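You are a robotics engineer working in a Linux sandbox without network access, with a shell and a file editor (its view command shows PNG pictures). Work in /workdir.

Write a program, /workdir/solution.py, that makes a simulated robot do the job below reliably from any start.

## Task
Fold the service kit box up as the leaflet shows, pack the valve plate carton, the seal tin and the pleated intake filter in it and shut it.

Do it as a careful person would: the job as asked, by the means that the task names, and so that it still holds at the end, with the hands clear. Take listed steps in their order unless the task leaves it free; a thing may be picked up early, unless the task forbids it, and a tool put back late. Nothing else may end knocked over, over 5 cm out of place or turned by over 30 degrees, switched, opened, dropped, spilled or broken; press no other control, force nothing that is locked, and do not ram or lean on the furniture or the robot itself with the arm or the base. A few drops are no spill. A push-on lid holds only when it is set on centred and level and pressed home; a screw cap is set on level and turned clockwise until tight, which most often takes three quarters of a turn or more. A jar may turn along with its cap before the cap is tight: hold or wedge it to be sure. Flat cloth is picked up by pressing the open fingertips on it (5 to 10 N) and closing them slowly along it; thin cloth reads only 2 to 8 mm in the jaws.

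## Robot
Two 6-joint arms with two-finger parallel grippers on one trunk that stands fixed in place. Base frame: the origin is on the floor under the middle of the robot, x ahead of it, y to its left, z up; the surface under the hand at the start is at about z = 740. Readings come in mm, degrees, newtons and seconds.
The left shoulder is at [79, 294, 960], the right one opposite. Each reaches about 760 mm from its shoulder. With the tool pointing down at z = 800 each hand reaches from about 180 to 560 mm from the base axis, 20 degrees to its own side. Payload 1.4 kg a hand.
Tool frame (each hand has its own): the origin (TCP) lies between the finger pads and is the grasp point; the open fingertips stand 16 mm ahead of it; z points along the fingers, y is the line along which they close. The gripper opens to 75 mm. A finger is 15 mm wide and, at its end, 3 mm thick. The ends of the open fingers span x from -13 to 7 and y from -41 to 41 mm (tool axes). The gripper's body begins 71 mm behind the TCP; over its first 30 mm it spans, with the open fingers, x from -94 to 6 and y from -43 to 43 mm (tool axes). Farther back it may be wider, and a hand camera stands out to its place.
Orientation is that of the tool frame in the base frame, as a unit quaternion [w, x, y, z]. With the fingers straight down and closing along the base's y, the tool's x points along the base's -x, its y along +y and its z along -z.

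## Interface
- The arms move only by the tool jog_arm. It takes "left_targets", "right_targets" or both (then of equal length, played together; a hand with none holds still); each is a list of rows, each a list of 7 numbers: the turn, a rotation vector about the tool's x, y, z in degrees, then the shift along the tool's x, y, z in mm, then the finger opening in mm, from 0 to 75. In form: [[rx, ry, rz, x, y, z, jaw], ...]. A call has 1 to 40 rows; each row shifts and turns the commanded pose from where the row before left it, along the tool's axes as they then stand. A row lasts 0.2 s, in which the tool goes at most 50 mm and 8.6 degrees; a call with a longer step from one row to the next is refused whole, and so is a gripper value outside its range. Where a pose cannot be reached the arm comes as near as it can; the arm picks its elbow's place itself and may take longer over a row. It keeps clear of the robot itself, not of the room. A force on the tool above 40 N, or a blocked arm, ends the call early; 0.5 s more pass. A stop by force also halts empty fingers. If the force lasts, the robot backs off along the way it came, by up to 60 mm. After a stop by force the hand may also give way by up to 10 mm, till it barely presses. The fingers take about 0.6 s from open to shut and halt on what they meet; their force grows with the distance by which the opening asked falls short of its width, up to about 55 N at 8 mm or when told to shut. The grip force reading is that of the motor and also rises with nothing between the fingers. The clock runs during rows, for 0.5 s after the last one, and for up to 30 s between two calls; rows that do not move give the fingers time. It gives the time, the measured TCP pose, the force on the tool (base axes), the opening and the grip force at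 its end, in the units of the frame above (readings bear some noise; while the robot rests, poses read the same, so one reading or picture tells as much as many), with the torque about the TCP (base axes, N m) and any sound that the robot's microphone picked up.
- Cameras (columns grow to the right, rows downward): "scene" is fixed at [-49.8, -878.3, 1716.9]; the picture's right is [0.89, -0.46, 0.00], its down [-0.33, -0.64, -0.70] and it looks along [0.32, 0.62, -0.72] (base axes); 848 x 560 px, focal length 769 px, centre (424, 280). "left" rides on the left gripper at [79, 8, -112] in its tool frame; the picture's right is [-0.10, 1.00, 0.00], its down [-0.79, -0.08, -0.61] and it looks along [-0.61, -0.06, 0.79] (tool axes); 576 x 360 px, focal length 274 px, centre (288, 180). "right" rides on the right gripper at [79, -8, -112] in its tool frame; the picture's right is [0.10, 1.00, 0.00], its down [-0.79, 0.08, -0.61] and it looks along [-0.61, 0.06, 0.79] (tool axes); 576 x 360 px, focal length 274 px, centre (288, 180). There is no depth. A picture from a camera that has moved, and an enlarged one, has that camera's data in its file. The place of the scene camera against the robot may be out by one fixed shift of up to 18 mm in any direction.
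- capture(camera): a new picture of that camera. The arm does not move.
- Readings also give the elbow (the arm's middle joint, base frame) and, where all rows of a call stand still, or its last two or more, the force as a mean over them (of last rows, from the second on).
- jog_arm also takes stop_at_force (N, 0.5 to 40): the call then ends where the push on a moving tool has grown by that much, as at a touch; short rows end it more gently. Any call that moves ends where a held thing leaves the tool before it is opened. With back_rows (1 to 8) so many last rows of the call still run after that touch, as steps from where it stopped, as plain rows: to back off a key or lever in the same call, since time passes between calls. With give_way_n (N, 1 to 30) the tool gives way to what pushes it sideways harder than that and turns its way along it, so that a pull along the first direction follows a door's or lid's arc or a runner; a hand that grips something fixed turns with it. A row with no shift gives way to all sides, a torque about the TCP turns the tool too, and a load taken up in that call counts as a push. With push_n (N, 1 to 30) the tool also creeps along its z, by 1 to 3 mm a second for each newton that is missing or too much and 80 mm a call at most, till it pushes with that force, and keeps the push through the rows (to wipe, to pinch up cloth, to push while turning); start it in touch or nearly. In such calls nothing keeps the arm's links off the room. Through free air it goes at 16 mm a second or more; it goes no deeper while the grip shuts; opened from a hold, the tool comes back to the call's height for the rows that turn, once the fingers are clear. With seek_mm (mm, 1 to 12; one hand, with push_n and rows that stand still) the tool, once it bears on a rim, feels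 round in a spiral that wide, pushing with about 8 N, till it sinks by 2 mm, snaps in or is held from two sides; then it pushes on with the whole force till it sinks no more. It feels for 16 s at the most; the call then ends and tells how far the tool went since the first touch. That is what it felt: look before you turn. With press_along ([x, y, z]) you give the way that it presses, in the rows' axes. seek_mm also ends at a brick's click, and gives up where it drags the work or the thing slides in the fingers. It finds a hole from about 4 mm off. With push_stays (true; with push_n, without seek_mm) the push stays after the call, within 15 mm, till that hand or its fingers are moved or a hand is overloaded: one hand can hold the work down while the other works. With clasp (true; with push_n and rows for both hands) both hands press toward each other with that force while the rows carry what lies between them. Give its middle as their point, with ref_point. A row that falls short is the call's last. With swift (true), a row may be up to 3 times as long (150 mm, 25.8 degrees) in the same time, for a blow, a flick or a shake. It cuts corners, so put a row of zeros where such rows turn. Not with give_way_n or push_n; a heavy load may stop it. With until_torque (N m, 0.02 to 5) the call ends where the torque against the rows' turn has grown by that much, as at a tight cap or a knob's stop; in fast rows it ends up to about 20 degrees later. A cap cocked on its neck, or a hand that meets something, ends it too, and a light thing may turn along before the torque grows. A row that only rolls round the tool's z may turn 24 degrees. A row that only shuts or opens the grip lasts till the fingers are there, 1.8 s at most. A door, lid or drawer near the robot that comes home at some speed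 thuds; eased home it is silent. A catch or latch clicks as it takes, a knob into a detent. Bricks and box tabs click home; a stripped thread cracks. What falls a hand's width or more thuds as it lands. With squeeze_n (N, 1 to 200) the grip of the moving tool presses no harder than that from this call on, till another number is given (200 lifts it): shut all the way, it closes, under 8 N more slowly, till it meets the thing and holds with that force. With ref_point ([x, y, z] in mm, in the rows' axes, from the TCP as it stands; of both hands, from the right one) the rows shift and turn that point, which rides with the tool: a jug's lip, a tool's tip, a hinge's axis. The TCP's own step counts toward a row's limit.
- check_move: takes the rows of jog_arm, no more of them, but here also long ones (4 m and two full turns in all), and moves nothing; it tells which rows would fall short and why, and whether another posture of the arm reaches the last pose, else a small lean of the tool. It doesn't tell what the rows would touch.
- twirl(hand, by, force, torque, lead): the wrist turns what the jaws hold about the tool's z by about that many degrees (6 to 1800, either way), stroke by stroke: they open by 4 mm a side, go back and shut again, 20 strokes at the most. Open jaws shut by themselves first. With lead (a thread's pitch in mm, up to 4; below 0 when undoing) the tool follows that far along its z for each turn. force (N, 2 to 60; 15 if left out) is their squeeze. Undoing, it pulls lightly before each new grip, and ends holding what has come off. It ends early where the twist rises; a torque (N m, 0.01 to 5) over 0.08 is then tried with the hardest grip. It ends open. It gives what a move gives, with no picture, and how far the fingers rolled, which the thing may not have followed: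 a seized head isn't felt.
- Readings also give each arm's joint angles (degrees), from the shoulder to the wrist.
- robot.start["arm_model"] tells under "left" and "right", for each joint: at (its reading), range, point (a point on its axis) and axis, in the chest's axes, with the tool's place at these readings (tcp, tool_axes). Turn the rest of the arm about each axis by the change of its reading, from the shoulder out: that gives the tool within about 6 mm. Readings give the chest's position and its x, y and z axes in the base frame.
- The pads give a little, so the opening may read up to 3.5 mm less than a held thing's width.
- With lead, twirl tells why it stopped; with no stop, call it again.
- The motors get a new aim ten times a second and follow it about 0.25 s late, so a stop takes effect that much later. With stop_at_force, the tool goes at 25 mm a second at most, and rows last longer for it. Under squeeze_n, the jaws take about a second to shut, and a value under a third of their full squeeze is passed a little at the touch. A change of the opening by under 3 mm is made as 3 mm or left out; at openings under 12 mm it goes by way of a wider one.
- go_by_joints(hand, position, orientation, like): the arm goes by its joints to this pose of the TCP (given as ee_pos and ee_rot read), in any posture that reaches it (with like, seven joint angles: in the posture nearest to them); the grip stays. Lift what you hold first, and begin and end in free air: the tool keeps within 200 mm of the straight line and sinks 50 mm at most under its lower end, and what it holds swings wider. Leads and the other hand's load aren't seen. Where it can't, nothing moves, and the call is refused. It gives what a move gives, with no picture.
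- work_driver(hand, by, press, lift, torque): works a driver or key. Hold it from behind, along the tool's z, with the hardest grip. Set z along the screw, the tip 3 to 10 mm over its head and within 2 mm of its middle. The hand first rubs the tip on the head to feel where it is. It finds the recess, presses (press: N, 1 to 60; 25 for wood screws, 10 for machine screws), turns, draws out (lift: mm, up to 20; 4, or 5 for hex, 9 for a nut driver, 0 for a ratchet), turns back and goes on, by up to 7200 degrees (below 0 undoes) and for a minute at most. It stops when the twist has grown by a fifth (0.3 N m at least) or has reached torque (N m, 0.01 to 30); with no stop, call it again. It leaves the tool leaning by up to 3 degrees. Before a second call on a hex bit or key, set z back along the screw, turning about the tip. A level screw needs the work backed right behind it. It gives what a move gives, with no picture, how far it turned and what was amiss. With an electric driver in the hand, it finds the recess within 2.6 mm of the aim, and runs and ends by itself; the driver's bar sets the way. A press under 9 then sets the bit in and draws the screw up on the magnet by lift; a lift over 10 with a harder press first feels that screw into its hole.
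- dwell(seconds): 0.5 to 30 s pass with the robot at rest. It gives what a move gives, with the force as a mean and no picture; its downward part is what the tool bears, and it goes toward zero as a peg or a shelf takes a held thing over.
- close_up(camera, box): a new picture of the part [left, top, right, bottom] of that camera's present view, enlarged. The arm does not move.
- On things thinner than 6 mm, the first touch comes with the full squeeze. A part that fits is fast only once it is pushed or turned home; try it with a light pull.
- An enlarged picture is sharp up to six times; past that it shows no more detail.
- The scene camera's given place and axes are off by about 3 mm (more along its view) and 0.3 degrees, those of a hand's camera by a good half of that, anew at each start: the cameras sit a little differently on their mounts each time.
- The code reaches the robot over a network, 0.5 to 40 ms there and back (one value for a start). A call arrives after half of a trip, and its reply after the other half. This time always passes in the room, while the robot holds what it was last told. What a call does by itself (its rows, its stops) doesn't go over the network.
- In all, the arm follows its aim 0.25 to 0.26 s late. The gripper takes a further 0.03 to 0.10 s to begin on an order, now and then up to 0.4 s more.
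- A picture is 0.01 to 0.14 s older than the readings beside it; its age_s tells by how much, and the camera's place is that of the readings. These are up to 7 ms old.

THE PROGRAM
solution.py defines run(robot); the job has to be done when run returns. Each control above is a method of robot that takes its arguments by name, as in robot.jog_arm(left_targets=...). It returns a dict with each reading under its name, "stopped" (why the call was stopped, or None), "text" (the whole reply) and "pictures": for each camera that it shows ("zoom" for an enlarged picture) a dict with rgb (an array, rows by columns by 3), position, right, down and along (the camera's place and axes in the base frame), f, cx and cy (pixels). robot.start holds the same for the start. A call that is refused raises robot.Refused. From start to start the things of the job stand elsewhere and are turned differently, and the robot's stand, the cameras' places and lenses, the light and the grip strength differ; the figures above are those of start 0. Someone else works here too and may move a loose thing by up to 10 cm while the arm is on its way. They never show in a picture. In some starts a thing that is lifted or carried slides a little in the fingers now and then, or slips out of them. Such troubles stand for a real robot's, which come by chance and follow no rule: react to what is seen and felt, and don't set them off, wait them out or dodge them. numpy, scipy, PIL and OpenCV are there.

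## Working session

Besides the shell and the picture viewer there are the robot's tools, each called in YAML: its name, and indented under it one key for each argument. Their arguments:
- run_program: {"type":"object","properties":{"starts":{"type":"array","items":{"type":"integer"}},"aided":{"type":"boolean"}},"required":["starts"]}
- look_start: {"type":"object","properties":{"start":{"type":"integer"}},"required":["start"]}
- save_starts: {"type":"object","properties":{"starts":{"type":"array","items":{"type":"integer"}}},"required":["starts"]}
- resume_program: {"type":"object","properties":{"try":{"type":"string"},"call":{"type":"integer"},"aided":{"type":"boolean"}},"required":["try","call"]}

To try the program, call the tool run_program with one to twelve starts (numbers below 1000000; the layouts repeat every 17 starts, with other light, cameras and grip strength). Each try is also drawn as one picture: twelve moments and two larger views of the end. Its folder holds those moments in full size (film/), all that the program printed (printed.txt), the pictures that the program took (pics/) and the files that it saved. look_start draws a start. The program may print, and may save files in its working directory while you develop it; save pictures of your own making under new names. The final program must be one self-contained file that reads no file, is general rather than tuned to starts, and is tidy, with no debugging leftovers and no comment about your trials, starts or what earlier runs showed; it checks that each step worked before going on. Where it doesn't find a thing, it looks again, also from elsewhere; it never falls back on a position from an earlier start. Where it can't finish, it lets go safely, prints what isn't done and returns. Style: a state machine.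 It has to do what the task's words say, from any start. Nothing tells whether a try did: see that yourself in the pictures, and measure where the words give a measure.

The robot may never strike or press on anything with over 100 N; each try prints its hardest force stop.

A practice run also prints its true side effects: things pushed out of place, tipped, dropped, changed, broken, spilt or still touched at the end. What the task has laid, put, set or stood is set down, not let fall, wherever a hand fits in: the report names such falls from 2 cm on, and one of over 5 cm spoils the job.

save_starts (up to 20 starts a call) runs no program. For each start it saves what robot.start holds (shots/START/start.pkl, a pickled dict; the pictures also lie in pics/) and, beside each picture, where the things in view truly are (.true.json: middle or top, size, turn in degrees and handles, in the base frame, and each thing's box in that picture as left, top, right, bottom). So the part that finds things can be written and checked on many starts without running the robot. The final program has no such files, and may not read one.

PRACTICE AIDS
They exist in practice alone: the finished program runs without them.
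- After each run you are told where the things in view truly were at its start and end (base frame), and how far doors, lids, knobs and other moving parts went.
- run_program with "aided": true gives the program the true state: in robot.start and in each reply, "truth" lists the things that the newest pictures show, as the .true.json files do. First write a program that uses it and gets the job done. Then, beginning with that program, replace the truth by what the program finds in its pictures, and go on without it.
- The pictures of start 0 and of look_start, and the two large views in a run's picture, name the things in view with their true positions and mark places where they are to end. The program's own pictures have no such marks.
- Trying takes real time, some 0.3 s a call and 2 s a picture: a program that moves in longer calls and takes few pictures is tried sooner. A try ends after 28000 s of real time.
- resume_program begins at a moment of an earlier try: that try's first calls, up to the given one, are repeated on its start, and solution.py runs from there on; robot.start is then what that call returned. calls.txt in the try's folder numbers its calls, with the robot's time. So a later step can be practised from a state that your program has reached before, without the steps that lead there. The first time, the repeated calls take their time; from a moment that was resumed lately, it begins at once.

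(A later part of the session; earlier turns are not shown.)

```bash
cd /workdir && cat src/p3.py
```

```text
# ---------------------------------------------------------------- motion

def opposite(hand):
    return HANDS[1 - HANDS.index(hand)]


class Way:
    """A way point: the tool's pose, the point of it that works, its push and the jaws' opening."""

    WRIST, CAMERA = np.array([-44, 0, -170]), np.array([79, 0, -112])
    RIM = along_outline([(6, 46), (-94, 46), (-94, -46), (6, -46), (6, 46)], 10)[0]
    BODY = np.vstack([RIM + [0, 0, -71], RIM + [0, 0, -105], CAMERA + 25 * np.r_[np.eye(3), -np.eye(3)]])

    def __init__(self, tool, point=TIP, push=(0, 0, 0), jaw=None):
        self.tool, self.jaw = tool, jaw
        self.point, self.push = np.array(point, float), np.array(push, float)

    @property
    def spot(self):
        return apply(self.tool, self.point)

    def moved(self, motion):
        return Way(motion @ self.tool, self.point, self.push, self.jaw)

    def raised(self, height):
        return self.moved(pose(np.eye(3), [0, 0, height]))

    def room(self, points):
        """How far the hand's body and camera are from these points."""
        return cdist(apply(self.tool, self.BODY), points).min()

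    def room_from(self, other):
        """How far the hand is from one at another way point; the robot keeps the wrists apart."""
        wrists = norm(apply(self.tool, self.WRIST) - apply(other.tool, self.WRIST))
        return min(self.room(apply(other.tool, self.BODY)), wrists - 160)


class Arm:
    """One soft arm: what it reads, what it was told and what it takes to get it somewhere."""

    STIFFNESS = np.array([80, 80, 80, 10, 10, 10])  # N m per radian
    GIVE = 0.6  # mm per N that the readings run ahead of a loaded fingertip
    # the balls (x, y, z, radius) that the robot keeps off its stand
    BULK = np.array([(*Way.WRIST, 60), (*Way.CAMERA, 30), (-44, 75, -86, 15), (-44, -75, -86, 15)])

    def __init__(self, start, hand):
        self.hand, self.chain = hand, Chain(start, hand)
        self.read(start)
        self.told(self.reading, 75)
        self.halt()
        self.lost = False  # after a stop, the robot's command is known only roughly
        self.last_seen, self.errors, self.point = self.joints, np.zeros(6), TIP
        self.mount = self.lens = inverse(self.reading) @ Picture(hand, start['pictures'][hand]).read
        self.sense = np.zeros(6)  # which way each joint moved last
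        self.friction = np.array([[0.25, 1.3, 0.3, 0.4, 0.55, 0.6], [0.25, 1.2, 1.1, 0.4, 0.55, 0.6]])

    def read(self, reply):
        w, x, y, z = reply[f'{self.hand}_ee_rot']
        self.reading = pose(Rotation.from_quat([x, y, z, w]).as_matrix(), reply[f'{self.hand}_ee_pos'])
        joints = np.array(reply[f'{self.hand}_joint angles'])[Chain.MOVING]
        self.joints, self.gap = self.chain.solve(self.reading, joints)[0], reply[f'{self.hand}_finger_gap']

    def told(self, tool, jaw):
        self.command, self.jaw = tool, jaw
        self.sent = self.chain.solve(tool, self.joints)[0]

    def halt(self):
        self.wanted, self.push = self.joints, np.zeros(3)

    def tool(self, joints):
        return self.chain.forward(joints + self.errors)

    def way(self, push=(0, 0, 0), jaw=None):
        """The way point that the arm is aiming at, with another push or opening."""
        return Way(self.tool(self.wanted), self.point, push, jaw)

    @property
    def spot(self):
        """Where the working point truly is."""
        return apply(self.tool(self.joints), self.point) - self.GIVE * self.push

    def solve(self, tool, near=None):
        if near is None:
            x, y, _ = tool[:3, 3] - self.chain.points[0]
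            near = np.array([slope(y, x), 35, 75, 60, 90, 0])
        return self.chain.solve(tool, near, self.errors)

    def reach(self, tool, near=None):
        joints, miss = self.solve(tool, near)
        require(miss < 8, f'the {self.hand} hand cannot reach {tool[:3, 3].round()}')
        return joints

    def ease(self, *ways):
        """The least room, roughly in degrees, to a joint's limit, full stretch or the stand."""
        room = [25]
        for way in ways:
            joints, miss = self.solve(way.tool)
            room += [*(joints - self.chain.low - miss), *(self.chain.high - joints - miss),
                     joints[2] - 25 - miss]
            for tool in (way.tool, self.chain.forward(joints + self.load(joints, way.point, way.push))):
                x, y, z = apply(tool, self.BULK[:, :3]).T
                beyond = np.maximum([x - 158, abs(y) - 436, abs(z - 848) - 23], 0)
                room += list((np.linalg.norm(beyond, axis=0) - self.BULK[:, 3]) / 2)
        return min(room)

    def jacobian(self, joints, point):
        tool, jacobian = self.chain.links(joints + self.errors)
        return jacobian[:3] + np.cross(jacobian[3:].T, tool[:3, :3] @ point).T

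    def load(self, joints, point, push):
        """How far the command has to lead the joints to exert a push; too long a lead stops a call."""
        lead = push @ self.jacobian(joints, point) / 1000 / self.STIFFNESS
        return np.degrees(lead) * min(1, 135 / (norm(self.jacobian(joints, np.zeros(3)) @ lead) + 1))

    def order(self, joints, point, push):
        """The command that brings the joints there against their friction, and exerts the push."""
        self.sense = np.clip(self.sense + 5 * (joints - self.wanted), -1, 1)
        self.wanted, self.point, self.push = joints, point, push
        drag = (self.friction[0] * (self.sense + 1) + self.friction[1] * (self.sense - 1)) / 2
        aims = joints + self.load(joints, point, push) + drag
        return self.chain.forward(np.clip(aims, self.chain.low + 0.5, self.chain.high - 0.5))

    def learn_friction(self, before):
        """After a free move: how far each joint that moved has stayed behind its command."""
        lag, went = self.sent - self.joints, self.joints - before
        for i, most in enumerate([1.2, 2.2, 2.2, 1.2, 1.2, 1.2]):
            if abs(went[i]) > 0.3 and self.sense[i] == np.sign(went[i]) and abs(lag[i]) < most:
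                side = int(went[i] < 0)
                self.friction[side, i] += 0.4 * (lag[i] * self.sense[i] - self.friction[side, i])


class Rig:
    """Moves both arms through way points."""

    def __init__(self, robot):
        self.robot = robot
        self.arms = {hand: Arm(robot.start, hand) for hand in HANDS}
        self.clicks = 0  # how many have been heard

    def call(self, name, **arguments):
        try:
            reply = getattr(self.robot, name)(**arguments)
        except self.robot.Refused as refusal:
            raise Trouble(str(refusal))
        self.clicks += ''.join(re.findall('heard:.*', reply['text'])).count('click')
        if 'left_ee_pos' in reply:
            for arm in self.arms.values():
                arm.read(reply)
        return reply

    def picture(self, hand):
        return Picture(hand, self.call('capture', camera=hand)['pictures'][hand])

    def wait(self, seconds):
        self.call('dwell', seconds=seconds)

    def move(self, plan, speed=25, swing=6, rest=0, **options):
        """Go through each hand's way points, by at most speed mm and swing degrees a row."""
        arms = {hand: self.arms[hand] for hand in plan}
        last = {hand: arm.way(arm.push, arm.jaw) for hand, arm in arms.items()}
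        joints, path = {hand: arm.wanted for hand, arm in arms.items()}, []
        for i in range(max(map(len, plan.values()))):
            ways = {hand: copy.copy(ways[min(i, len(ways) - 1)]) for hand, ways in plan.items()}
            count = 1
            for hand, way in ways.items():
                way.jaw = last[hand].jaw if way.jaw is None else way.jaw
                count = max(count, norm((way.tool - last[hand].tool)[:3, 3]) / speed,
                            norm(turn_between(last[hand].tool, way.tool)) / swing,
                            norm(way.push - last[hand].push) / 5)
            for t in np.linspace(0, 1, math.ceil(count - 1e-6) + 1)[1:]:
                path.append({})
                for hand, way in ways.items():
                    was = last[hand]
                    joints[hand] = arms[hand].reach(blend(was.tool, way.tool, t), joints[hand])
                    jaw = was.jaw + t * (way.jaw - was.jaw) if was.jaw and way.jaw else way.jaw
                    path[-1][hand] = joints[hand], way.point, was.push + t * (way.push - was.push), jaw
            last = ways
        goals = [{hand: (arms[hand].order(*aim), jaw) for hand, (*aim, jaw) in step.items()}
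                 for step in path]
        self.play(goals + goals[-1:] * rest, rest > 1, **options)

    def grip(self, hand, jaw, squeeze=200):
        self.play([{hand: (self.arms[hand].command, jaw)}], squeeze_n=squeeze)
        return self.arms[hand].gap

    def settle(self, hand):
        """Nudge the joints that friction holds short of their aims."""
        arm = self.arms[hand]
        for _ in range(3):
            if norm(arm.spot - arm.way().spot) < 1.5:
                return
            error = arm.wanted - arm.joints
            sense, off = np.sign(error), abs(error) > [0.08, 0.08, 0.08, 0.15, 0.15, 0.4]
            friction = np.where(error > 0, *arm.friction)
            stuck = (arm.sent - arm.joints) * sense > friction - 0.2
            aims = np.where(stuck, arm.sent + np.clip(error, -1, 1), arm.wanted + sense * friction)
            arm.sense = np.where(off, sense, arm.sense)
            self.play([{hand: (arm.chain.forward(np.where(off, aims, arm.sent)), arm.jaw)}] * 2, True)

    def track(self, hand, way, most=12, tries=1, tolerance=2):
        """Go to a way point under an unknown load: what the tool falls short by adds to its push."""
        arm = self.arms[hand]
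        for i in range(tries):
            miss, jacobian = arm.way().spot - arm.spot, arm.jacobian(arm.wanted, arm.point)
            if i and norm(miss) < tolerance:
                return
            push = arm.push + 0.7 * np.linalg.solve(jacobian / arm.STIFFNESS @ jacobian.T / 1000, miss)
            push *= min(1, most / (norm(push) + 1e-6))
            self.move({hand: [Way(way.tool, way.point, push, way.jaw)]}, speed=6, swing=5)

    def rows(self, goals):
        """The goals, with more in between where a step would be too long for one row."""
        rows, last = [], {hand: (self.arms[hand].command, None) for hand in goals[0]}
        for goal in goals:
            count = max(max(norm((tool - last[hand][0])[:3, 3]) / 49,
                            norm(turn_between(last[hand][0], tool)) / 8.5, 1)
                        for hand, (tool, _) in goal.items())
            rows += [{hand: (blend(last[hand][0], tool, t), jaw) for hand, (tool, jaw) in goal.items()}
                     for t in np.linspace(0, 1, math.ceil(count) + 1)[1:]]
            last = goal
        return rows

    def jog(self, rows, **options):
        """One call of jog_arm. Returns how many rows were done, and why the next one was not."""
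        for hand in rows[0]:
            tools = [self.arms[hand].command] + [row[hand][0] for row in rows]
            options[f'{hand}_targets'] = [
                np.r_[turn_between(a, b), (inverse(a) @ b)[:3, 3], np.clip(row[hand][1], 0, 75)].tolist()
                for a, b, row in zip(tools, tools[1:], rows)]
        reply = self.call('jog_arm', **options)
        short = re.search(r'\w+ hand out of reach.*', reply['text'])
        stop = reply['stopped'] or short and short[0]
        at = re.search(r'row (\d+)', stop or '')
        row = min(int(at[1]), len(rows)) if at else len(rows)
        for hand, arm in self.arms.items():
            tool, jaw = rows[row - 1].get(hand, (arm.command, arm.jaw))
            if reply['stopped']:
                tool, arm.lost = arm.reading, True
            elif short := re.search(f'{hand} hand out of reach.*?short by ([0-9.]+)', reply['text']):
                last = rows[row - 2][hand][0] if row > 1 else arm.command
                part = float(short[1]) / (norm((tool - last)[:3, 3]) + 0.1)
                tool, arm.lost = blend(tool, last, min(part, 1)), True
            arm.told(tool, jaw)
        return row - bool(stop), stop

    def anchor(self, hand):
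        """In free air: give the command outright if it is not known."""
        arm = self.arms[hand]
        if arm.lost:
            like = np.zeros(7)
            like[Chain.MOVING] = arm.sent
            turned = np.roll(Rotation.from_matrix(arm.command[:3, :3]).as_quat(), 1)
            with contextlib.suppress(Trouble):
                self.call('go_by_joints', hand=hand, position=arm.command[:3, 3].tolist(),
                          orientation=turned.tolist(), like=like.tolist())
                arm.lost = False

    def play(self, goals, learn=False, **options):
        """Command the goals, each {hand: (pose, opening)}, and go on after harmless stops."""
        before, stops = {hand: self.arms[hand].joints for hand in goals[0]}, 0
        while goals:
            rows = self.rows(goals)
            done, stop = self.jog(rows[:40], **options)
            goals, stops = rows[done:], stops + bool(stop)
            if stop and (stops > 3 or not self.remedy(stop, list(before))):
                for hand in before:
                    self.arms[hand].halt()
                raise Trouble(stop)
        for hand, joints in before.items():
            if learn and not self.arms[hand].push.any():
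                self.arms[hand].learn_friction(joints)

    def remedy(self, stop, hands):
        """Whether the rows can go on: open fingers only brushed the box, or room has been made."""
        if 'held thing left' in stop:
            return self.arms[re.search('left|right', stop)[0]].jaw > 20
        if 'other arm' not in stop or len(hands) > 1:
            return False
        arm, other = self.arms[hands[0]], self.arms[opposite(hands[0])]
        away = apply(other.reading, Way.WRIST) - apply(arm.reading, Way.WRIST)
        way, lean = other.way(other.push), 6 * unit(np.cross([0, 0, 1], away))
        self.move({other.hand: [way.moved(about(way.spot, lean))]}, swing=3)
        return True
```

```bash
cd /workdir && cat src/p2.py
```

```text
# ---------------------------------------------------------------- pictures

def ramp(value, zero, one):
    return np.clip((value - zero) / (one - zero), 0, 1)


def sample(image, pixels):
    grid = np.asarray(pixels, 'f4').reshape(len(pixels), -1, 2)
    return cv2.remap(image, grid[..., 0], grid[..., 1], cv2.INTER_LINEAR).reshape(pixels.shape[:-1])


class Picture:
    """A hand camera's picture, taken with open jaws and sorted by colour."""

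    # the open gripper as the left camera sees it
    GRIPPER = np.array([(214, 151), (97, 270), (155, 359), (449, 359), (507, 278), (468, 226),
                        (360, 139), (358, 160), (373, 268), (300, 274), (290, 305), (224, 310),
                        (222, 175)])
    # the outline of one open finger's end in the tool frame
    FINGER = np.array([(-12.5, 37.5, 8.5), (-4, 37.5, 16.8), (5.6, 37.5, 15.6), (5.5, 40.5, 16.1),
                       (5.5, 45, -8.8)])
    SHIFTS = np.dstack(np.meshgrid(*[np.arange(-12, 12.1, 0.25)] * 2)).reshape(-1, 2)

    def __init__(self, hand, data):
        self.hand, self.focal = hand, data['f']
        self.centre = np.array([data['cx'], data['cy']]) - 0.5
        self.read = pose_from_axes([data[k] for k in ('right', 'down', 'along')], data['position'])
        self.camera = self.read
        self.shape = data['rgb'].shape[:2]
        gripper = self.GRIPPER if hand == 'left' else self.GRIPPER * [-1, 1] + [575, 0]
        hidden = cv2.fillPoly(np.zeros(self.shape, 'u1'), [gripper.astype('i4')], 1)
        self.open = (1 - cv2.dilate(hidden, np.ones((19, 19)))).astype('f4')

        rgb = cv2.GaussianBlur(data['rgb'].astype('f4'), (0, 0), 0.8)
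        grey = rgb[320:350, 220:360].mean((0, 1))  # the gripper's body gives the white balance
        r, g, b = (rgb * (grey.mean() / grey).astype('f4')).transpose(2, 0, 1)
        total = r + g + b + 15
        self.light, self.green = g, g - r
        self.mat = ramp((g - r) / total, 0.02, 0.09) * ramp((g - b) / total, -0.01, 0.02)
        self.card = ramp((r - g) / total, 0.02, 0.045) * ramp((r - b) / total, 0.06, 0.1)
        self.amber = ramp((g - b) / total, 0.08, 0.13) * (r > g)
        dark = ramp(total / (3 * grey.mean() + 15), 1.7, 1.4) * ramp(abs(g - r) / total, 0.05, 0.03)
        self.cues = {'carton': ramp((b - r) / total, 0.18, 0.26) * ramp((b - g) / total, 0.04, 0.1),
                     'tin': ramp((r - g) / total, 0.17, 0.24) * ramp((g - b) / total, 0.08, 0.04),
                     'filter': dark * self.open}

    def project(self, points):
        """Pixels of points in the camera's frame."""
        return points[..., :2] / np.maximum(points[..., 2:], 5) * self.focal + self.centre

    def finger_match(self, corners, side):
        """For each shift, how well a finger's outline (camera frame) lies on a dark to light edge."""
        points, directions = along_outline(self.project(corners), 1.5)
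        normals = side * directions[:, 1::-1] * [1, -1]
        pixels = points[:, :2] + self.SHIFTS[:, None]
        step = sample(self.light, pixels + normals) - sample(self.light, pixels - normals)
        return np.clip(step, -20, 20).mean(1)

    def on_plane(self, pixel, z):
        ray = self.camera[:3, :3] @ [*((pixel - self.centre) / self.focal), 1]
        return (self.camera[:3, 3] + ray * (z - self.camera[2, 3]) / min(ray[2], -1e-3))[:2]

    def from_above(self, image, grid):
        """An image's values at the grid's points on the table."""
        return sample(image, self.project(apply(inverse(self.camera), grid)))

    def paint(self, mask, points, hull=False):
        """Fill a polygon that is given in the camera's frame, as far as it is before the lens."""
        if points[:, 2].min() < 20:
            kept = []
            for a, b in zip(points, np.roll(points, -1, 0)):
                if a[2] >= 20:
                    kept.append(a)
                if (a[2] >= 20) != (b[2] >= 20):
                    kept.append(a + (b - a) * (20 - a[2]) / (b[2] - a[2]))
            points = np.array(kept)
        if len(points):
            pixels = np.round(self.project(points) * 16).astype('i4')
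            cv2.fillPoly(mask, [cv2.convexHull(pixels) if hull else pixels], 255, shift=4)
        return mask

    def silhouette(self, view, angles, names=PANELS):
        """The mask of these panels; view takes the box's frame to the camera's."""
        frames, mask = panel_frames(angles), np.zeros(self.shape, 'u1')
        for name in names:
            for z in (0, CARD / 2, CARD):
                self.paint(mask, apply(view @ frames[name], at_height(PANELS[name][3], z)))
        return mask

    def outline(self, view, angles):
        """Points on the box's silhouette: their panels, places on them, pixels and normals."""
        frames, mask, found = panel_frames(angles), self.silhouette(view, angles), []
        for index, (name, (points, directions)) in enumerate(EDGES.items()):
            frame = view @ frames[name]
            low, high, ahead = (self.project(apply(frame, points + step))
                                for step in (0, [0, 0, CARD], directions))
            across = (ahead - low)[:, ::-1] * [1, -1]
            across /= np.linalg.norm(across, axis=1, keepdims=True) + 1e-9
            for normals in (across, -across):
                upper = ((high - low) * normals).sum(1, keepdims=True) > 0
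                pixels = np.where(upper, high, low)
                inside, near, far = (sample(mask, pixels + k * normals) for k in (-1.5, 2, 4))
                keep = (inside > 128) & (near < 60) & (far < 60) & (apply(frame, points)[:, 2] > 20)
                keep &= ((pixels > 4) & (pixels < np.array(self.shape[::-1]) - 5)).all(1)
                places = points + upper * [0, 0, CARD]
                found.append((np.full(keep.sum(), index), places[keep], pixels[keep], normals[keep]))
        return [np.concatenate(column) for column in zip(*found)]

    def edges_near(self, pixels, normals, reach):
        """How far along each normal the card gives way to the mat, and where it does at all."""
        steps = np.arange(-reach - 7, reach + 5.0)
        line = pixels[:, None] + steps[:, None] * normals[:, None]
        mat, card = (np.c_[np.zeros(len(line)), np.cumsum(sample(image, line), 1)]
                     for image in (self.mat, self.card))
        i = np.arange(7, len(steps) - 3)
        score = (mat[:, i + 4] - 2 * mat[:, i] + mat[:, i - 4]) / 4
        score *= ramp(card[:, i] - card[:, i - 7], 0, 2.5)
        best = (score - 0.25 * abs(steps[i] - 0.5) / reach).argmax(1)
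        fine = steps[i][best, None] - 0.5 + np.arange(-3, 3.1, 0.5)
        green = sample(self.green, pixels[:, None] + fine[..., None] * normals[:, None])
        weight = np.maximum(np.diff(green, axis=1), 0) ** 2 + 1e-9
        offsets = (weight * (fine[:, 1:] - 0.25)).sum(1) / weight.sum(1)
        return offsets, score[np.arange(len(line)), best] > 0.5

    def agreement(self, view, angles):
        """For each panel, how many outline points the picture bears out and how many it refutes."""
        panels, _, pixels, normals = self.outline(view, angles)
        right = wrong = np.zeros(0, bool)
        if len(panels):
            offsets, found = self.edges_near(pixels, normals, 4)
            right = found & (abs(offsets) < 2)
            wrong = ~right & ((sample(self.mat, pixels - 3 * normals) > 0.6)
                              | (sample(self.card, pixels + 3 * normals) > 0.6))
        return [np.bincount(panels[which], minlength=len(PANELS)) for which in (right, wrong)]

    def best_angles(self, view, angles, doubt):
        """The angles in doubt, near the expected ones, that cover most card and least mat."""
        own = carried_by(next(iter(doubt)))
        others = self.silhouette(view, angles, [name for name in PANELS if name not in own])
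        gain = (self.card - self.mat) * (cv2.dilate(others, np.ones((5, 5))) == 0)
        step = (3, 6, 15)[len(doubt) - 1]
        tried = itertools.product(*[range(low, high + 1, step) for low, high in doubt.values()])
        tried = np.array([[angles[name] for name in doubt], *tried], float)
        masks = (self.silhouette(view, {**angles, **dict(zip(doubt, row))}, own) for row in tried)
        scores = np.array([cv2.mean(gain, mask)[0] * cv2.countNonZero(mask) for mask in masks])
        fitting = tried[scores > scores.max() - max(40, 0.04 * abs(scores.max()))]
        return dict(zip(doubt, min(fitting, key=lambda row: norm(row - tried[0]))))

    def box_guesses(self, around, angles, shift, swing):
        """The best few places (x, y, yaw) for the box within shift and swing of a place."""
        cell, half = 5, 68
        steps = np.arange(-half - shift // cell, half + shift // cell + 1) * cell
        grid = np.dstack([*np.meshgrid(around[0] + steps, around[1] + steps),
                          np.full((len(steps),) * 2, TABLE)])
        evidence = self.from_above(self.card - self.mat, grid)
        eye, frames, guesses = self.camera[:3, 3], panel_frames(angles), []
        for yaw in around[2] + np.arange(-swing, swing + 1, 4):
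            shadow = np.zeros((2 * half + 1,) * 2, 'f4')
            for name, panel in PANELS.items():
                points = apply(on_table(*around[:2], yaw) @ frames[name], at_height(panel[3], 1))
                stretch = (eye[2] - TABLE) / np.maximum(eye[2] - points[:, 2:], 30)
                cast = (eye + (points - eye) * stretch)[:, :2] - around[:2]
                cv2.fillPoly(shadow, [np.round(cast / cell + half).astype('i4')], 1)
            _, score, _, best = cv2.minMaxLoc(cv2.matchTemplate(evidence, shadow, cv2.TM_CCORR))
            guesses.append((score, *(around[:2] + steps[half + np.array(best)]), yaw))
        chosen = []
        for _, *place in sorted(guesses, reverse=True):
            if len(chosen) < 4 and all(abs(wrap(place[2] - other[2])) > 12 for other in chosen):
                chosen.append(np.array(place))
        return chosen

    def item_mask(self, name, place, grow=0, whole=True):
        """An item's silhouette at (x, y, yaw), or that of its top."""
        outline, height, _ = ITEMS[name]
        outline = np.array(outline) * (1 + grow / norm(outline[0]))
        points = np.vstack([at_height(outline, z) for z in (height * (not whole), height)])
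        points = apply(inverse(self.camera) @ on_table(*place), points)
        return self.paint(np.zeros(self.shape, 'u1'), points, hull=True) > 0

    def blobs(self, name):
        """Where on the table there are patches of an item's colour of about the right size."""
        cue = cv2.morphologyEx((self.cues[name] > 0.5).astype('u1'), cv2.MORPH_CLOSE, np.ones((5, 5)))
        _, _, stats, middles = cv2.connectedComponentsWithStats(cue)
        for area, middle in zip(stats[1:, cv2.CC_STAT_AREA], middles[1:]):
            spot = self.on_plane(middle, TABLE + ITEMS[name][1])
            if area > 20 and 130 < spot[0] < 720 and abs(spot[1]) < 660:
                if 0.05 < area / (self.item_mask(name, [*spot, 0]).sum() + 1) < 1.8:
                    yield spot

    def sightings(self, name):
        """The places (x, y, yaw) where an item shows, each with its size in pixels."""
        cue, found = self.cues[name], []
        ground = np.minimum(self.mat + self.card * (1 - cue), 1)
        thing = (1 - 2 * ground) * self.open
        # the wall of the tin mirrors the mat, and that of the filter is the colour of card
        whole = name == 'carton'
        moves = np.vstack([np.zeros(3), np.eye(3), -np.eye(3)])

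        def score(place):
            return thing[self.item_mask(name, place, whole=whole)].sum()

        for spot in self.blobs(name):
            place = max((np.array([*spot, yaw]) for yaw in range(0, 180, 15 if whole else 180)), key=score)
            for step in (8, 8, 8, 4, 4, 4, 2, 2, 2, 1, 1, 1):
                place = max(place + step * moves * [1, 1, whole], key=score)
            inside = self.item_mask(name, place, whole=whole)
            ring = self.item_mask(name, place, 12) & ~self.item_mask(name, place, 4)
            middle = self.project(apply(inverse(self.camera) @ on_table(*place), [0, 0, 10]))
            size, margin = inside.sum(), min(*middle, *(self.shape[::-1] - middle))
            if not size or margin < 0.3 * math.sqrt(size) or self.open[inside].mean() < 0.75:
                continue
            alone = (ground * self.open)[ring].sum() > 0.6 * self.open[ring].sum()
            pleats = name != 'filter' or self.amber[self.item_mask(name, place)].mean() > 0.02
            if alone and pleats and thing[inside].mean() > 0.25 and cue[inside].mean() > 0.1:
                found.append((place, size))
        return sorted(found, key=lambda sighting: -sighting[1])


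def true_mount(mount, pictures):
    """Correct the camera's place on the hand by where its pictures show the fingertips."""
    equations, shifts = [], []
    for side in (1, -1):
        corners = apply(inverse(mount), Picture.FINGER * [1, side, 1])
        match = sum(picture.finger_match(corners, side) for picture in pictures)
        x, y, z = corners.mean(0)
        equations += list(np.array([[1, 0, -x / z], [0, 1, -y / z]]) * pictures[0].focal / z)
        shifts += list(Picture.SHIFTS[match.argmax()])
    return mount @ pose(np.eye(3), -np.linalg.lstsq(equations, shifts, rcond=None)[0])


class Belief:
    """A Kalman filter over the box's place, its crease angles and the joints' reading errors.

    The state has 12 numbers for each arm (fixed errors, then those that change with the posture),
    the box's x, y and yaw, and the angles.
    """

    FIXED = np.array([1.5, 2.5, 3, 3.5, 2, 4])
    CHANGING = np.array([0.25, 0.3, 0.4, 0.6, 0.3, 0.6])
    PLACE, ANGLES = slice(24, 27), slice(27, None)
    CHAINS = [{'front': (0, 90), 'top': (0, 90), 'inner': (0, 105)}, {'back': (0, 96), 'lid': (0, 96)},
              *({name: (0, 120)} for name in CREASES[5:])]

    def __init__(self, arms):
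        self.arms, self.found, self.calibrated = arms, False, set()
        self.doubts = {}  # by the first crease of a chain: the limits of angles that may be far off
        spread = np.r_[self.FIXED, self.CHANGING, self.FIXED, self.CHANGING, 300, 300, 90,
                       np.full(len(CREASES), 0.3)]
        self.state, self.covariance = np.zeros(len(spread)), np.diag(spread ** 2)
        self.state[self.PLACE] = 400, 0, 0

    @property
    def place(self):
        return self.state[self.PLACE].copy()

    @property
    def box(self):
        return on_table(*self.place)

    @property
    def angles(self):
        return dict(zip(CREASES, self.state[self.ANGLES]))

    def doubt(self, limits):
        self.doubts[next(iter(limits))] = limits

    def expect(self, angles, spread, sure=False):
        """Replace what is known of these creases' angles."""
        for name, angle in angles.items():
            if sure:
                self.doubts.pop(name, None)
            i = self.ANGLES.start + CREASES.index(name)
            self.covariance[i] = self.covariance[:, i] = 0
            self.state[i], self.covariance[i, i] = angle, spread ** 2

    def disturb(self, shift, swing, place=None):
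        """The box may have moved by about this much, from where it was or from a new place."""
        self.covariance[self.PLACE, self.PLACE] += np.diag([shift, shift, swing]) ** 2
        if place is not None:
            self.state[self.PLACE] = *place[:2], self.place[2] + wrap(place[2] - self.place[2])

    def errors(self, hand, state):
        return state[12 * HANDS.index(hand):][:12].reshape(2, 6).sum(0)

    def camera(self, picture, state):
        arm = self.arms[picture.hand]
        return arm.chain.forward(picture.joints + self.errors(picture.hand, state)) @ arm.lens

    def view(self, picture, state):
        view = inverse(self.camera(picture, state)) @ on_table(*state[self.PLACE])
        return view, dict(zip(CREASES, state[self.ANGLES]))

    def advance(self, picture):
        """Let what may have changed since the last picture grow less certain."""
        arm = self.arms[picture.hand]
        picture.joints = arm.chain.solve(picture.read @ inverse(arm.mount), arm.joints)[0]
        moved, arm.last_seen = picture.joints - arm.last_seen, picture.joints
        kept = np.exp(-abs(moved) / 25 - norm(moved) / 60)
        i = np.arange(6) + 6 + 12 * HANDS.index(picture.hand)
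        self.state[i] *= kept
        self.covariance[i] *= kept[:, None]
        self.covariance[:, i] *= kept
        self.covariance[i, i] += (1 - kept ** 2) * self.CHANGING ** 2
        creep = np.where(self.state[self.ANGLES] > 5, 1.5, 0.4)
        self.covariance[self.ANGLES, self.ANGLES] += np.diag(creep ** 2)
        self.disturb(1, 0.3)

    def residuals(self, picture, state, panels, places, targets, normals):
        """How far the outline points are from their edges, and how that goes with the state."""
        view, angles = self.view(picture, state)
        frames = np.array([view @ frame for frame in panel_frames(angles).values()])
        points = np.einsum('nij,nj->ni', frames[panels, :3], at_height(places, 1))
        pull = np.c_[normals, -(normals * points[:, :2]).sum(1) / points[:, 2]]
        pull *= picture.focal / points[:, 2:]
        jacobian = np.zeros((len(points), len(state)))
        first, back = 12 * HANDS.index(picture.hand), inverse(view)
        for i in [*range(first, first + 6), 24, 25, 26]:
            nudged = self.view(picture, state + 0.01 * np.eye(len(state))[i])[0] @ back
            jacobian[:, i] = ((apply(nudged, points) - points) * pull).sum(1) / 0.01
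        jacobian[:, first + 6:first + 12] = jacobian[:, first:first + 6]
        for i, name in enumerate(CREASES):
            _, point, axis, _ = PANELS[name]
            lever = points - apply(frames[i + 1], [*point, CARD / 2])
            motion = np.cross(frames[i + 1, :3, :2] @ np.radians(axis), lever)
            jacobian[:, self.ANGLES.start + i] = (motion * pull).sum(1) * MOVES_WITH[panels, i]
        return ((picture.project(points) - targets) * normals).sum(1), jacobian

    def fit(self, picture, state, reaches):
        """Draw the model's outline onto the picture's edges, from this state on."""
        prior = information = np.linalg.inv(self.covariance)
        for reach in (*reaches, 6, 4, 3):
            panels, places, pixels, normals = picture.outline(*self.view(picture, state))
            if len(panels) < 10:
                break
            offsets, found = picture.edges_near(pixels, normals, reach)
            edges = [a[found] for a in (panels, places, pixels + offsets[:, None] * normals, normals)]
            scale = max(0.6, reach / 5)
            for _ in range(3):
                misses, jacobian = self.residuals(picture, state, *edges)
                weighted = jacobian.T / (1 + (misses / scale) ** 2) / (3 * scale) ** 2
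                information = weighted @ jacobian + prior
                pull = weighted @ misses + prior @ (state - self.state)
                state = state - np.linalg.solve(information, pull)
        right, wrong = picture.agreement(*self.view(picture, state))
        return Fit(state, np.linalg.inv(information), right, wrong)

    def refit(self, picture, fit, doubts):
        """Search the angles in doubt and fit again."""
        for doubt in doubts:
            state = fit.state.copy()
            self.expect(picture.best_angles(*self.view(picture, state), doubt), 6)
            for i in (self.ANGLES.start + CREASES.index(name) for name in doubt):
                state[i] = self.state[i]
            fit = self.fit(picture, state, (10,))
        return fit

    def update(self, picture, wide=False):
        """Take in a picture; a wide view may also correct any angle. Returns whether the box shows."""
        self.advance(picture)
        picture.camera = self.camera(picture, self.state)
        before, best = (self.state.copy(), self.covariance.copy()), None
        for start in self.starting_points(picture):
            fit = self.refit(picture, self.fit(picture, *start), self.doubts.values())
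            self.state = before[0].copy()
            if not best or fit.merit > best.merit + 10:
                best = fit
            if best.sure and self.found:
                break
        if wide and self.found and not best.sure and best.right.sum() > 40:
            wrong = dict(zip(PANELS, best.wrong))
            best = self.refit(picture, best, [c for c in self.CHAINS if sum(map(wrong.get, c)) > 4])
        if not best.sure or not self.found and best.right.sum() < 80:
            self.state, self.covariance = before
            return False
        self.state, self.covariance, self.found = best.state, best.covariance, True
        right = dict(zip(PANELS, best.right))
        self.doubts = {first: doubt for first, doubt in self.doubts.items()
                       if sum(right[name] for name in carried_by(first)) < 8}
        self.calibrated.add(picture.hand)
        self.arms[picture.hand].errors = self.errors(picture.hand, self.state)
        picture.camera = self.camera(picture, self.state)
        return True

    def starting_points(self, picture):
        """States to fit from: the expected one, then those with the box where a search finds it."""
        if self.found:
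            yield self.state.copy(), (10,)
            yield self.state.copy(), (30, 18, 10)
        window = (140, 32) if self.found else (300, 180)
        guesses = picture.box_guesses(self.place, self.angles, *window)
        if picture.hand in self.calibrated:
            self.disturb(60, 20)
        for guess in guesses:
            state = self.state.copy()
            state[self.PLACE] = guess
            yield state, (30, 18, 10)


class Fit:
    """A state fitted to a picture, with the outline points for and against it by panel."""

    def __init__(self, state, covariance, right, wrong):
        self.state, self.covariance, self.right, self.wrong = state, covariance, right, wrong
        self.merit = right.sum() - 2 * wrong.sum()
        self.sure = right.sum() >= 25 and wrong.sum() < 0.15 * right.sum()
```

```bash
cd /workdir && cat src/p1.py; cat dev/tail.py; cat build.py
```

```text
"""Fold the service kit box, pack the carton, the tin and the filter in it and shut it.

Lengths are in mm, angles in degrees and forces in N. The box's frame lies on the table under the
middle of its bottom, with +y toward the lid and -y toward the front wall.
"""
import collections
import contextlib
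import copy
import itertools
import math
import re

import cv2
import numpy as np
from scipy.spatial.distance import cdist
from scipy.spatial.transform import Rotation

HANDS = ('left', 'right')
TABLE = 740.0
TIP = np.array([0, 0, 16.0])  # the fingertips' middle in the tool frame


class Trouble(Exception):
    """A step did not go as planned."""


def require(ok, why):
    if not ok:
        raise Trouble(why)


# ---------------------------------------------------------------- geometry

def sin(angle):
    return math.sin(math.radians(angle))


def cos(angle):
    return math.cos(math.radians(angle))


def slope(rise, run):
    return math.degrees(math.atan2(rise, run))


def wrap(angle):
    return (angle + 180) % 360 - 180


def norm(v):
    return float(np.linalg.norm(v))


def unit(v):
    return np.asarray(v, float) / norm(v)


def turn(rotvec):
    return Rotation.from_rotvec(np.radians(rotvec)).as_matrix()


def turn_between(a, b):
    """The rotation vector from pose a to pose b, in a's axes."""
    return np.degrees(Rotation.from_matrix(a[:3, :3].T @ b[:3, :3]).as_rotvec())


def pose(rotation, position):
    result = np.eye(4)
    result[:3, :3], result[:3, 3] = rotation, position
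    return result


def pose_from_axes(axes, position):
    return pose(Rotation.from_matrix(np.column_stack(axes)).as_matrix(), position)


def on_table(x, y, yaw):
    return pose(turn([0, 0, yaw]), [x, y, TABLE])


def place_of(frame):
    return np.array([*frame[:2, 3], slope(frame[1, 0], frame[0, 0])])


def about(point, rotvec):
    rotation = turn(rotvec)
    return pose(rotation, point - rotation @ np.asarray(point, float))


def inverse(frame):
    return pose(frame[:3, :3].T, -frame[:3, :3].T @ frame[:3, 3])


def apply(frame, points):
    return np.asarray(points, float) @ frame[:3, :3].T + frame[:3, 3]


def blend(a, b, t):
    return pose(a[:3, :3] @ turn(t * turn_between(a, b)), a[:3, 3] + t * (b[:3, 3] - a[:3, 3]))


def at_height(outline, z):
    return np.c_[outline, np.full(len(outline), z)]


class Chain:
    """One arm's kinematics, by its six moving joints."""

    MOVING = [0, 1, 3, 4, 5, 6]

    def __init__(self, start, hand):
        model, chest = start['arm_model'][hand], np.array(start['chest position'])
        self.zero = np.array(model['at'])[self.MOVING]
        self.points = np.array(model['point'])[self.MOVING] + chest
        self.axes = np.array([unit(model['axis'][i]) for i in self.MOVING])
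        self.low, self.high = np.array(model['range'])[self.MOVING].T
        self.tool = pose_from_axes(model['tool_axes'], model['tcp'] + chest)

    def links(self, joints):
        """The tool's pose and its Jacobian (shift, then turn, per radian)."""
        turns = turn(self.axes * (joints - self.zero)[:, None])
        link, points, axes = np.eye(4), [], []
        for point, axis, rotation in zip(self.points, self.axes, turns):
            points.append(apply(link, point))
            axes.append(link[:3, :3] @ axis)
            link = link @ pose(rotation, point - rotation @ point)
        tool = link @ self.tool
        return tool, np.c_[np.cross(axes, tool[:3, 3] - points), axes].T

    def forward(self, joints):
        return self.links(joints)[0]

    def solve(self, goal, joints, offset=0):
        """The joints, from these on, that come nearest to the goal, and by how much they miss."""
        for _ in range(40):
            tool, jacobian = self.links(joints + offset)
            swing = tool[:3, :3] @ np.radians(turn_between(tool, goal))
            error = np.r_[goal[:3, 3] - tool[:3, 3], 200 * swing]
            if norm(error) < 0.05:
                break
            jacobian[3:] *= 200
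            normal = jacobian.T @ jacobian + 100 * np.eye(6)
            step = np.degrees(np.linalg.solve(normal, jacobian.T @ error))
            joints = np.clip(joints + step * min(1, 20 / abs(step).max()), self.low, self.high)
        return joints, norm(error)


# ---------------------------------------------------------------- the blank and the items

def both_halves(right):
    return right + mirrored(right)


def mirrored(outline):
    return [(-x, y) for x, y in outline[::-1]]


CARD = 3.0
SIDE = [(86.5, -68.2), (135, -68.2), (135, 68.2), (86.5, 68.2)]
FRONT_EAR = [(90, -68.2), (90, -127), (123.3, -127), (133.2, -107.2), (133.2, -68.2)]
BACK_EAR = [(90, 68.2), (133.2, 68.2), (133.2, 105), (123.3, 124.8), (90, 124.8)]
WING = [(82, 127), (91, 128.7), (98.5, 134), (106.5, 143), (114.5, 155), (122.3, 171),
        (122.3, 232.3), (82, 248)]
INNER = [(30, -172), (32, -175), (63, -175), (65, -172), (81, -172), (84.3, -126.6)]

# name: the panel that it hangs on, a point on its crease, the crease's axis, its flat outline
PANELS = {
    'base': (None, (0, 0), (1, 0), both_halves([(86.5, -71.6), (86.5, 71.6)])),
    'front': ('base', (0, -71.6), (-1, 0), both_halves([(87.8, -119.6), (87.8, -71.6)])),
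    'top': ('front', (0, -119.6), (-1, 0), both_halves([(84.5, -126.6), (84.5, -119.6)])),
    'inner': ('top', (0, -126.6), (-1, 0), both_halves(INNER)),
    'back': ('base', (0, 71.6), (1, 0), both_halves([(87, 71.6), (87, 120.5)])),
    'lid': ('back', (0, 119.7), (1, 0), both_halves([(83, 119.7), (83, 254.5)])),
    'flap': ('lid', (0, 252.4), (1, 0), both_halves([(78, 252.4), (65.6, 294.2)])),
    'side+': ('base', (86.5, 0), (0, -1), SIDE),
    'side-': ('base', (-86.5, 0), (0, 1), mirrored(SIDE)),
    'front ear+': ('side+', (111, -68.2), (-1, 0), FRONT_EAR),
    'front ear-': ('side-', (-111, -68.2), (-1, 0), mirrored(FRONT_EAR)),
    'back ear+': ('side+', (111, 68.2), (1, 0), BACK_EAR),
    'back ear-': ('side-', (-111, 68.2), (1, 0), mirrored(BACK_EAR)),
    'wing+': ('lid', (82, 186), (0, -1), WING),
    'wing-': ('lid', (-82, 186), (0, 1), mirrored(WING)),
}
CREASES = list(PANELS)[1:]


def signed(name, sign):
    return name + ('+' if sign > 0 else '-')


def disc(radius):
    return [(radius * cos(a), radius * sin(a)) for a in range(0, 360, 15)]


# name: outline from above, height, width between the fingers
ITEMS = {
    'carton': ([(46, 29), (-46, 29), (-46, -29), (46, -29)], 18, 58),
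    'tin': (disc(26.5), 20, 53),
    'filter': (disc(23), 22, 46),
}


def panel_frames(angles):
    """Where each panel's flat outline goes in the box's frame at these crease angles."""
    frames = {'base': np.eye(4)}
    for name in CREASES:
        parent, point, axis, _ = PANELS[name]
        bend = np.array([*axis, 0.0]) * angles.get(name, 0)
        frames[name] = frames[parent] @ about([*point, CARD / 2], bend)
    return frames


def carried_by(name):
    """A panel and all that hang on it."""
    return [name] + [m for child in CREASES if PANELS[child][0] == name for m in carried_by(child)]


def along_outline(outline, spacing):
    """Evenly spaced points along an outline, and its direction at each."""
    corners, points, directions = at_height(outline, 0), [], []
    for a, b in zip(corners, corners[1:]):
        count = int(norm(b - a) / spacing)
        points += [a + (b - a) * (i + 0.5) / count for i in range(count)]
        directions += [unit(b - a)] * count
    return np.array(points), np.array(directions)


EDGES = {name: along_outline(panel[3] + panel[3][:1], 4) for name, panel in PANELS.items()}
MOVES_WITH = np.array([[name in carried_by(crease) for crease in CREASES] for name in PANELS])
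# ---- development tail: logs to files, snapshots, resume
import sys, pickle, glob, traceback, time
RESUME=None; STOP=None; HOOK=None; EXTRA=None
TRUE={'front':'front wall','top':'wall top','inner':'inner wall','back':'back wall','lid':'lid','flap':'lid flap','side+':'right side','side-':'left side','front ear+':'right front ear','front ear-':'left front ear','back ear+':'right back ear','back ear-':'left back ear','wing+':'right lid wing','wing-':'left lid wing'}
LONG={'carton':'valve plate carton','tin':'seal tin','filter':'pleated intake filter'}
class Dev:
    n=0; truth={}; shown={}; job=None; log=None; snaps={}; looks={}; clock=0; states=0; troubles=[]; moves=[]
def out(*a): print(*a,file=Dev.log,flush=True)
def I(v): return ','.join(f'{x:.0f}' for x in v).replace('-0,','0,')
def brief(n): return n.replace('front ear','fe').replace('back ear','be')
def tang(): return {k:Dev.truth[n]['now'] for k,n in TRUE.items() if n in Dev.truth}
def changes():
    o=''; now={k:np.array([v]) for k,v in tang().items()}
    for k,n in {'box':'service kit box',**LONG}.items():
        t=Dev.truth.get(n)
        if t: now[k]=np.array([*t['centre'],t['yaw']%360 if k=='box' else t['tilt']])
        if abs(v-Dev.shown.get(k,0)).max()>(2.5 if len(v)>1 else 1.9): Dev.shown[k]=v; o+=f' {brief(k)}={I(v)}'
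    return o
class Proxy:
    def __init__(s,robot): s.r=robot; s.start=robot.start; s.Refused=robot.Refused; s.take(robot.start)
    def take(s,r):
        for t in r.get('truth',[]): Dev.truth[t['name'].replace('service kit box ','')]=t
        Dev.clock=r.get('clock',Dev.clock)
    def __getattr__(s,name):
        def f(**k):
            r=getattr(s.r,name)(**k); Dev.n+=1; s.take(r)
            odd=[l for l in r['text'].split('\n') if l and name in('jog_arm','dwell','go_by_joints') and not re.match(r'(left|right)(_| joints allow)|chest|clock|stops so',l)]
            if odd: out('  TEXT',Dev.n,*[re.sub(r'approached as far as the arm can|; the commanded pose is now the measured one|\(the readings.*?\)','',l) for l in odd])
            return r
        return f
def caller():
    f=sys._getframe(2); names=[]
    while f:
        if f.f_code.co_name in vars(Job) or f.f_code.co_name in('hold','park','survey'): names.append(f'{f.f_code.co_name}:{f.f_lineno}')
        f=f.f_back
    return names[0] if names else '?'
def logged(name):
    real=getattr(Rig,name)
    def f(s,first,*a,**k):
        try: return real(s,first,*a,**k)
        finally:
            B=Dev.job.belief.box; o=f' {Dev.n} {caller()}'+('' if name=='move' else ' '+name)
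            for h in (first if name=='move' else [first] if name!='wait' else []):
                arm=s.arms[h]; p=apply(arm.tool(arm.joints),arm.point); o+=f' {h[0]}[{I(apply(inverse(B),p))}] e[{I((p-arm.way().spot)@B[:3,:3])}]'+(f' f[{I(arm.push@B[:3,:3])}]' if arm.push.any() else '')+f' g{arm.gap:.0f}'
                if not arm.push.any() and abs(arm.sent-arm.joints).max()>4: o+=f' lag[{I(arm.sent-arm.joints)}]'
            out(o+' |'+changes())
            if HOOK: HOOK(Dev.job,o)
    setattr(Rig,name,f)
for _n in('move','grip','wait'): logged(_n)
def _update(s,picture,wide=False,real=Belief.update):
    arm=s.arms[picture.hand]; doubted=[n for d in s.doubts.values() for n in d]; t0=time.time()
    Dev.looks[Dev.n,picture.hand]=copy.deepcopy(dict(belief={k:v for k,v in vars(s).items() if k!='arms'},arm={k:v for k,v in vars(arm).items() if k!='chain'},true=tang()))
    ok=real(s,picture,wide); r,w=picture.agreement(*s.view(picture,s.state)); t=Dev.truth.get('service kit box'); T=tang()
    o=f"  look {Dev.n} {picture.hand[0]} {'' if ok else 'FAILED '}{r.sum()}/{w.sum()}"+(f" box{I(np.r_[s.place[:2]-t['centre'][:2],wrap(s.place[2]-t['yaw'])])}" if t else f' at {I(s.place)}')
    o+=''.join(f' {brief(n)}={v:.0f}'+(f'({T[n]:.0f})' if n in T else '') for n,v in s.angles.items() if n in doubted or abs(v-T.get(n,v))>6)
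    out(o+(f' {time.time()-t0:.0f}s' if time.time()-t0>2 else '')); return ok
Belief.update=_update
def zoom(job,p,half=100):
    c=Dev.scene; d=apply(job.belief.box,p)-c['position']; z=d@c['along']; u=np.array([c['cx']+c['f']*(d@c['right'])/z,c['cy']+c['f']*(d@c['down'])/z]); k=min(half*c['f']/norm(d),270)
    x=np.clip(u[0],k*1.5,848-k*1.5); y=np.clip(u[1],k,560-k); job.rig.call('close_up',camera='scene',box=[int(b) for b in (x-k*1.5,y-k,x+k*1.5,y+k)])
def snapshot(job):
    Dev.snaps[Dev.n]=pickle.dumps(dict(job={k:({h:tuple(d) if isinstance(d,tuple) else d for h,d in v.items()} if k=='doing' else v) for k,v in vars(job).items() if k not in('rig','arms','belief','put_back')},belief={k:v for k,v in vars(job.belief).items() if k!='arms'},
        arms={h:{k:v for k,v in vars(a).items() if k!='chain'} for h,a in job.arms.items()},chains={h:vars(a.chain) for h,a in job.arms.items()},scene=Dev.scene,clicks=job.rig.clicks))
def _next(s,real=Job.next_state):
    with contextlib.suppress(Exception): snapshot(s)
    state=real(s); name=state and ' '.join(map(str,[state[0].__name__,*state[1:]])); Dev.states+=1
    out(f'== {Dev.n} t={Dev.clock:.0f} {name}'+(f' items {[(k,I(v)) for k,v in s.items.items()]}' if state and state[0].__name__ in('move_aside','pack') else ''))
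    if STOP and state and STOP(s,name): return None
    return state
Job.next_state=_next
def _recover(s,real=Job.recover):
    out('TROUBLE',Dev.n,sys.exc_info()[1]); Dev.troubles.append(1); real(s)
Job.recover=_recover
def run(robot):
    Dev.log=open('log.txt','w'); robot=Proxy(robot)
    if RESUME:
        best=None
        for f in sorted(f for r in RESUME.split(',') for f in glob.glob(f'/workdir/runs/{r}*/snaps.pkl')):
            S=pickle.load(open(f,'rb'))
            for k,v in S.items():
                A=pickle.loads(v)['arms']; e=sum(norm(A[h]['reading'][:3,3]-robot.start[h+'_ee_pos']) for h in HANDS)
                if not best or e<best[0]-1e-6: best=e,f,S,k
        snaps=best[2]; Dev.n=best[3]; d=pickle.loads(snaps[Dev.n]); Dev.scene=d['scene']; out('RESUME',best[1],Dev.n,round(best[0],2))
        job=Job.__new__(Job); job.rig=Rig.__new__(Rig); job.rig.robot=robot; job.arms=job.rig.arms={}; job.put_back=None; job.rig.clicks=d.get('clicks',0); d['job'].pop('seated',0)
        for h in HANDS:
            a=job.arms[h]=Arm.__new__(Arm); a.lost=False; vars(a).update(d['arms'][h]); a.chain=Chain.__new__(Chain); vars(a.chain).update(d['chains'][h])
        job.belief=Belief(job.arms); vars(job.belief).update(d['belief']); vars(job).update(d['job']); Dev.snaps={k:v for k,v in snaps.items() if k<=Dev.n}
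    else:
        job=Job(robot); Dev.scene={k:v for k,v in robot.start['pictures']['scene'].items() if k!='rgb'}
    Dev.job=job
    if hasattr(type(robot.r),'bind'): robot.r.bind(job)
    try:
        if EXTRA: EXTRA(job)
        else: job.run()
    except Exception: traceback.print_exc(file=sys.stdout); traceback.print_exc(file=Dev.log)
    try: snapshot(job); pickle.dump(Dev.snaps,open('snaps.pkl','wb')); pickle.dump(Dev.looks,open('looks.pkl','wb'))
    except Exception as e: print('dev:',e)
    out('END',Dev.n,Dev.clock,{brief(k):round(v) for k,v in tang().items()}); print('end: calls',Dev.n,'clock',Dev.clock,'states',Dev.states)
#!/usr/bin/env python3
"""build.py [dev [RUN CALL]] [extra.py] -> solution.py"""
import sys
a=sys.argv[1:]; s=''.join(open(f'/workdir/src/p{i}.py').read() for i in range(1,6))
if a and a[0]=='dev':
    s+='\n\n'+open('/workdir/dev/tail.py').read()
    for x in a[1:]:
        s+=open(x).read() if x.endswith('.py') else x+'\n'
open('/workdir/solution.py','w').write(s); print(len(s.split('\n')),'lines')
```

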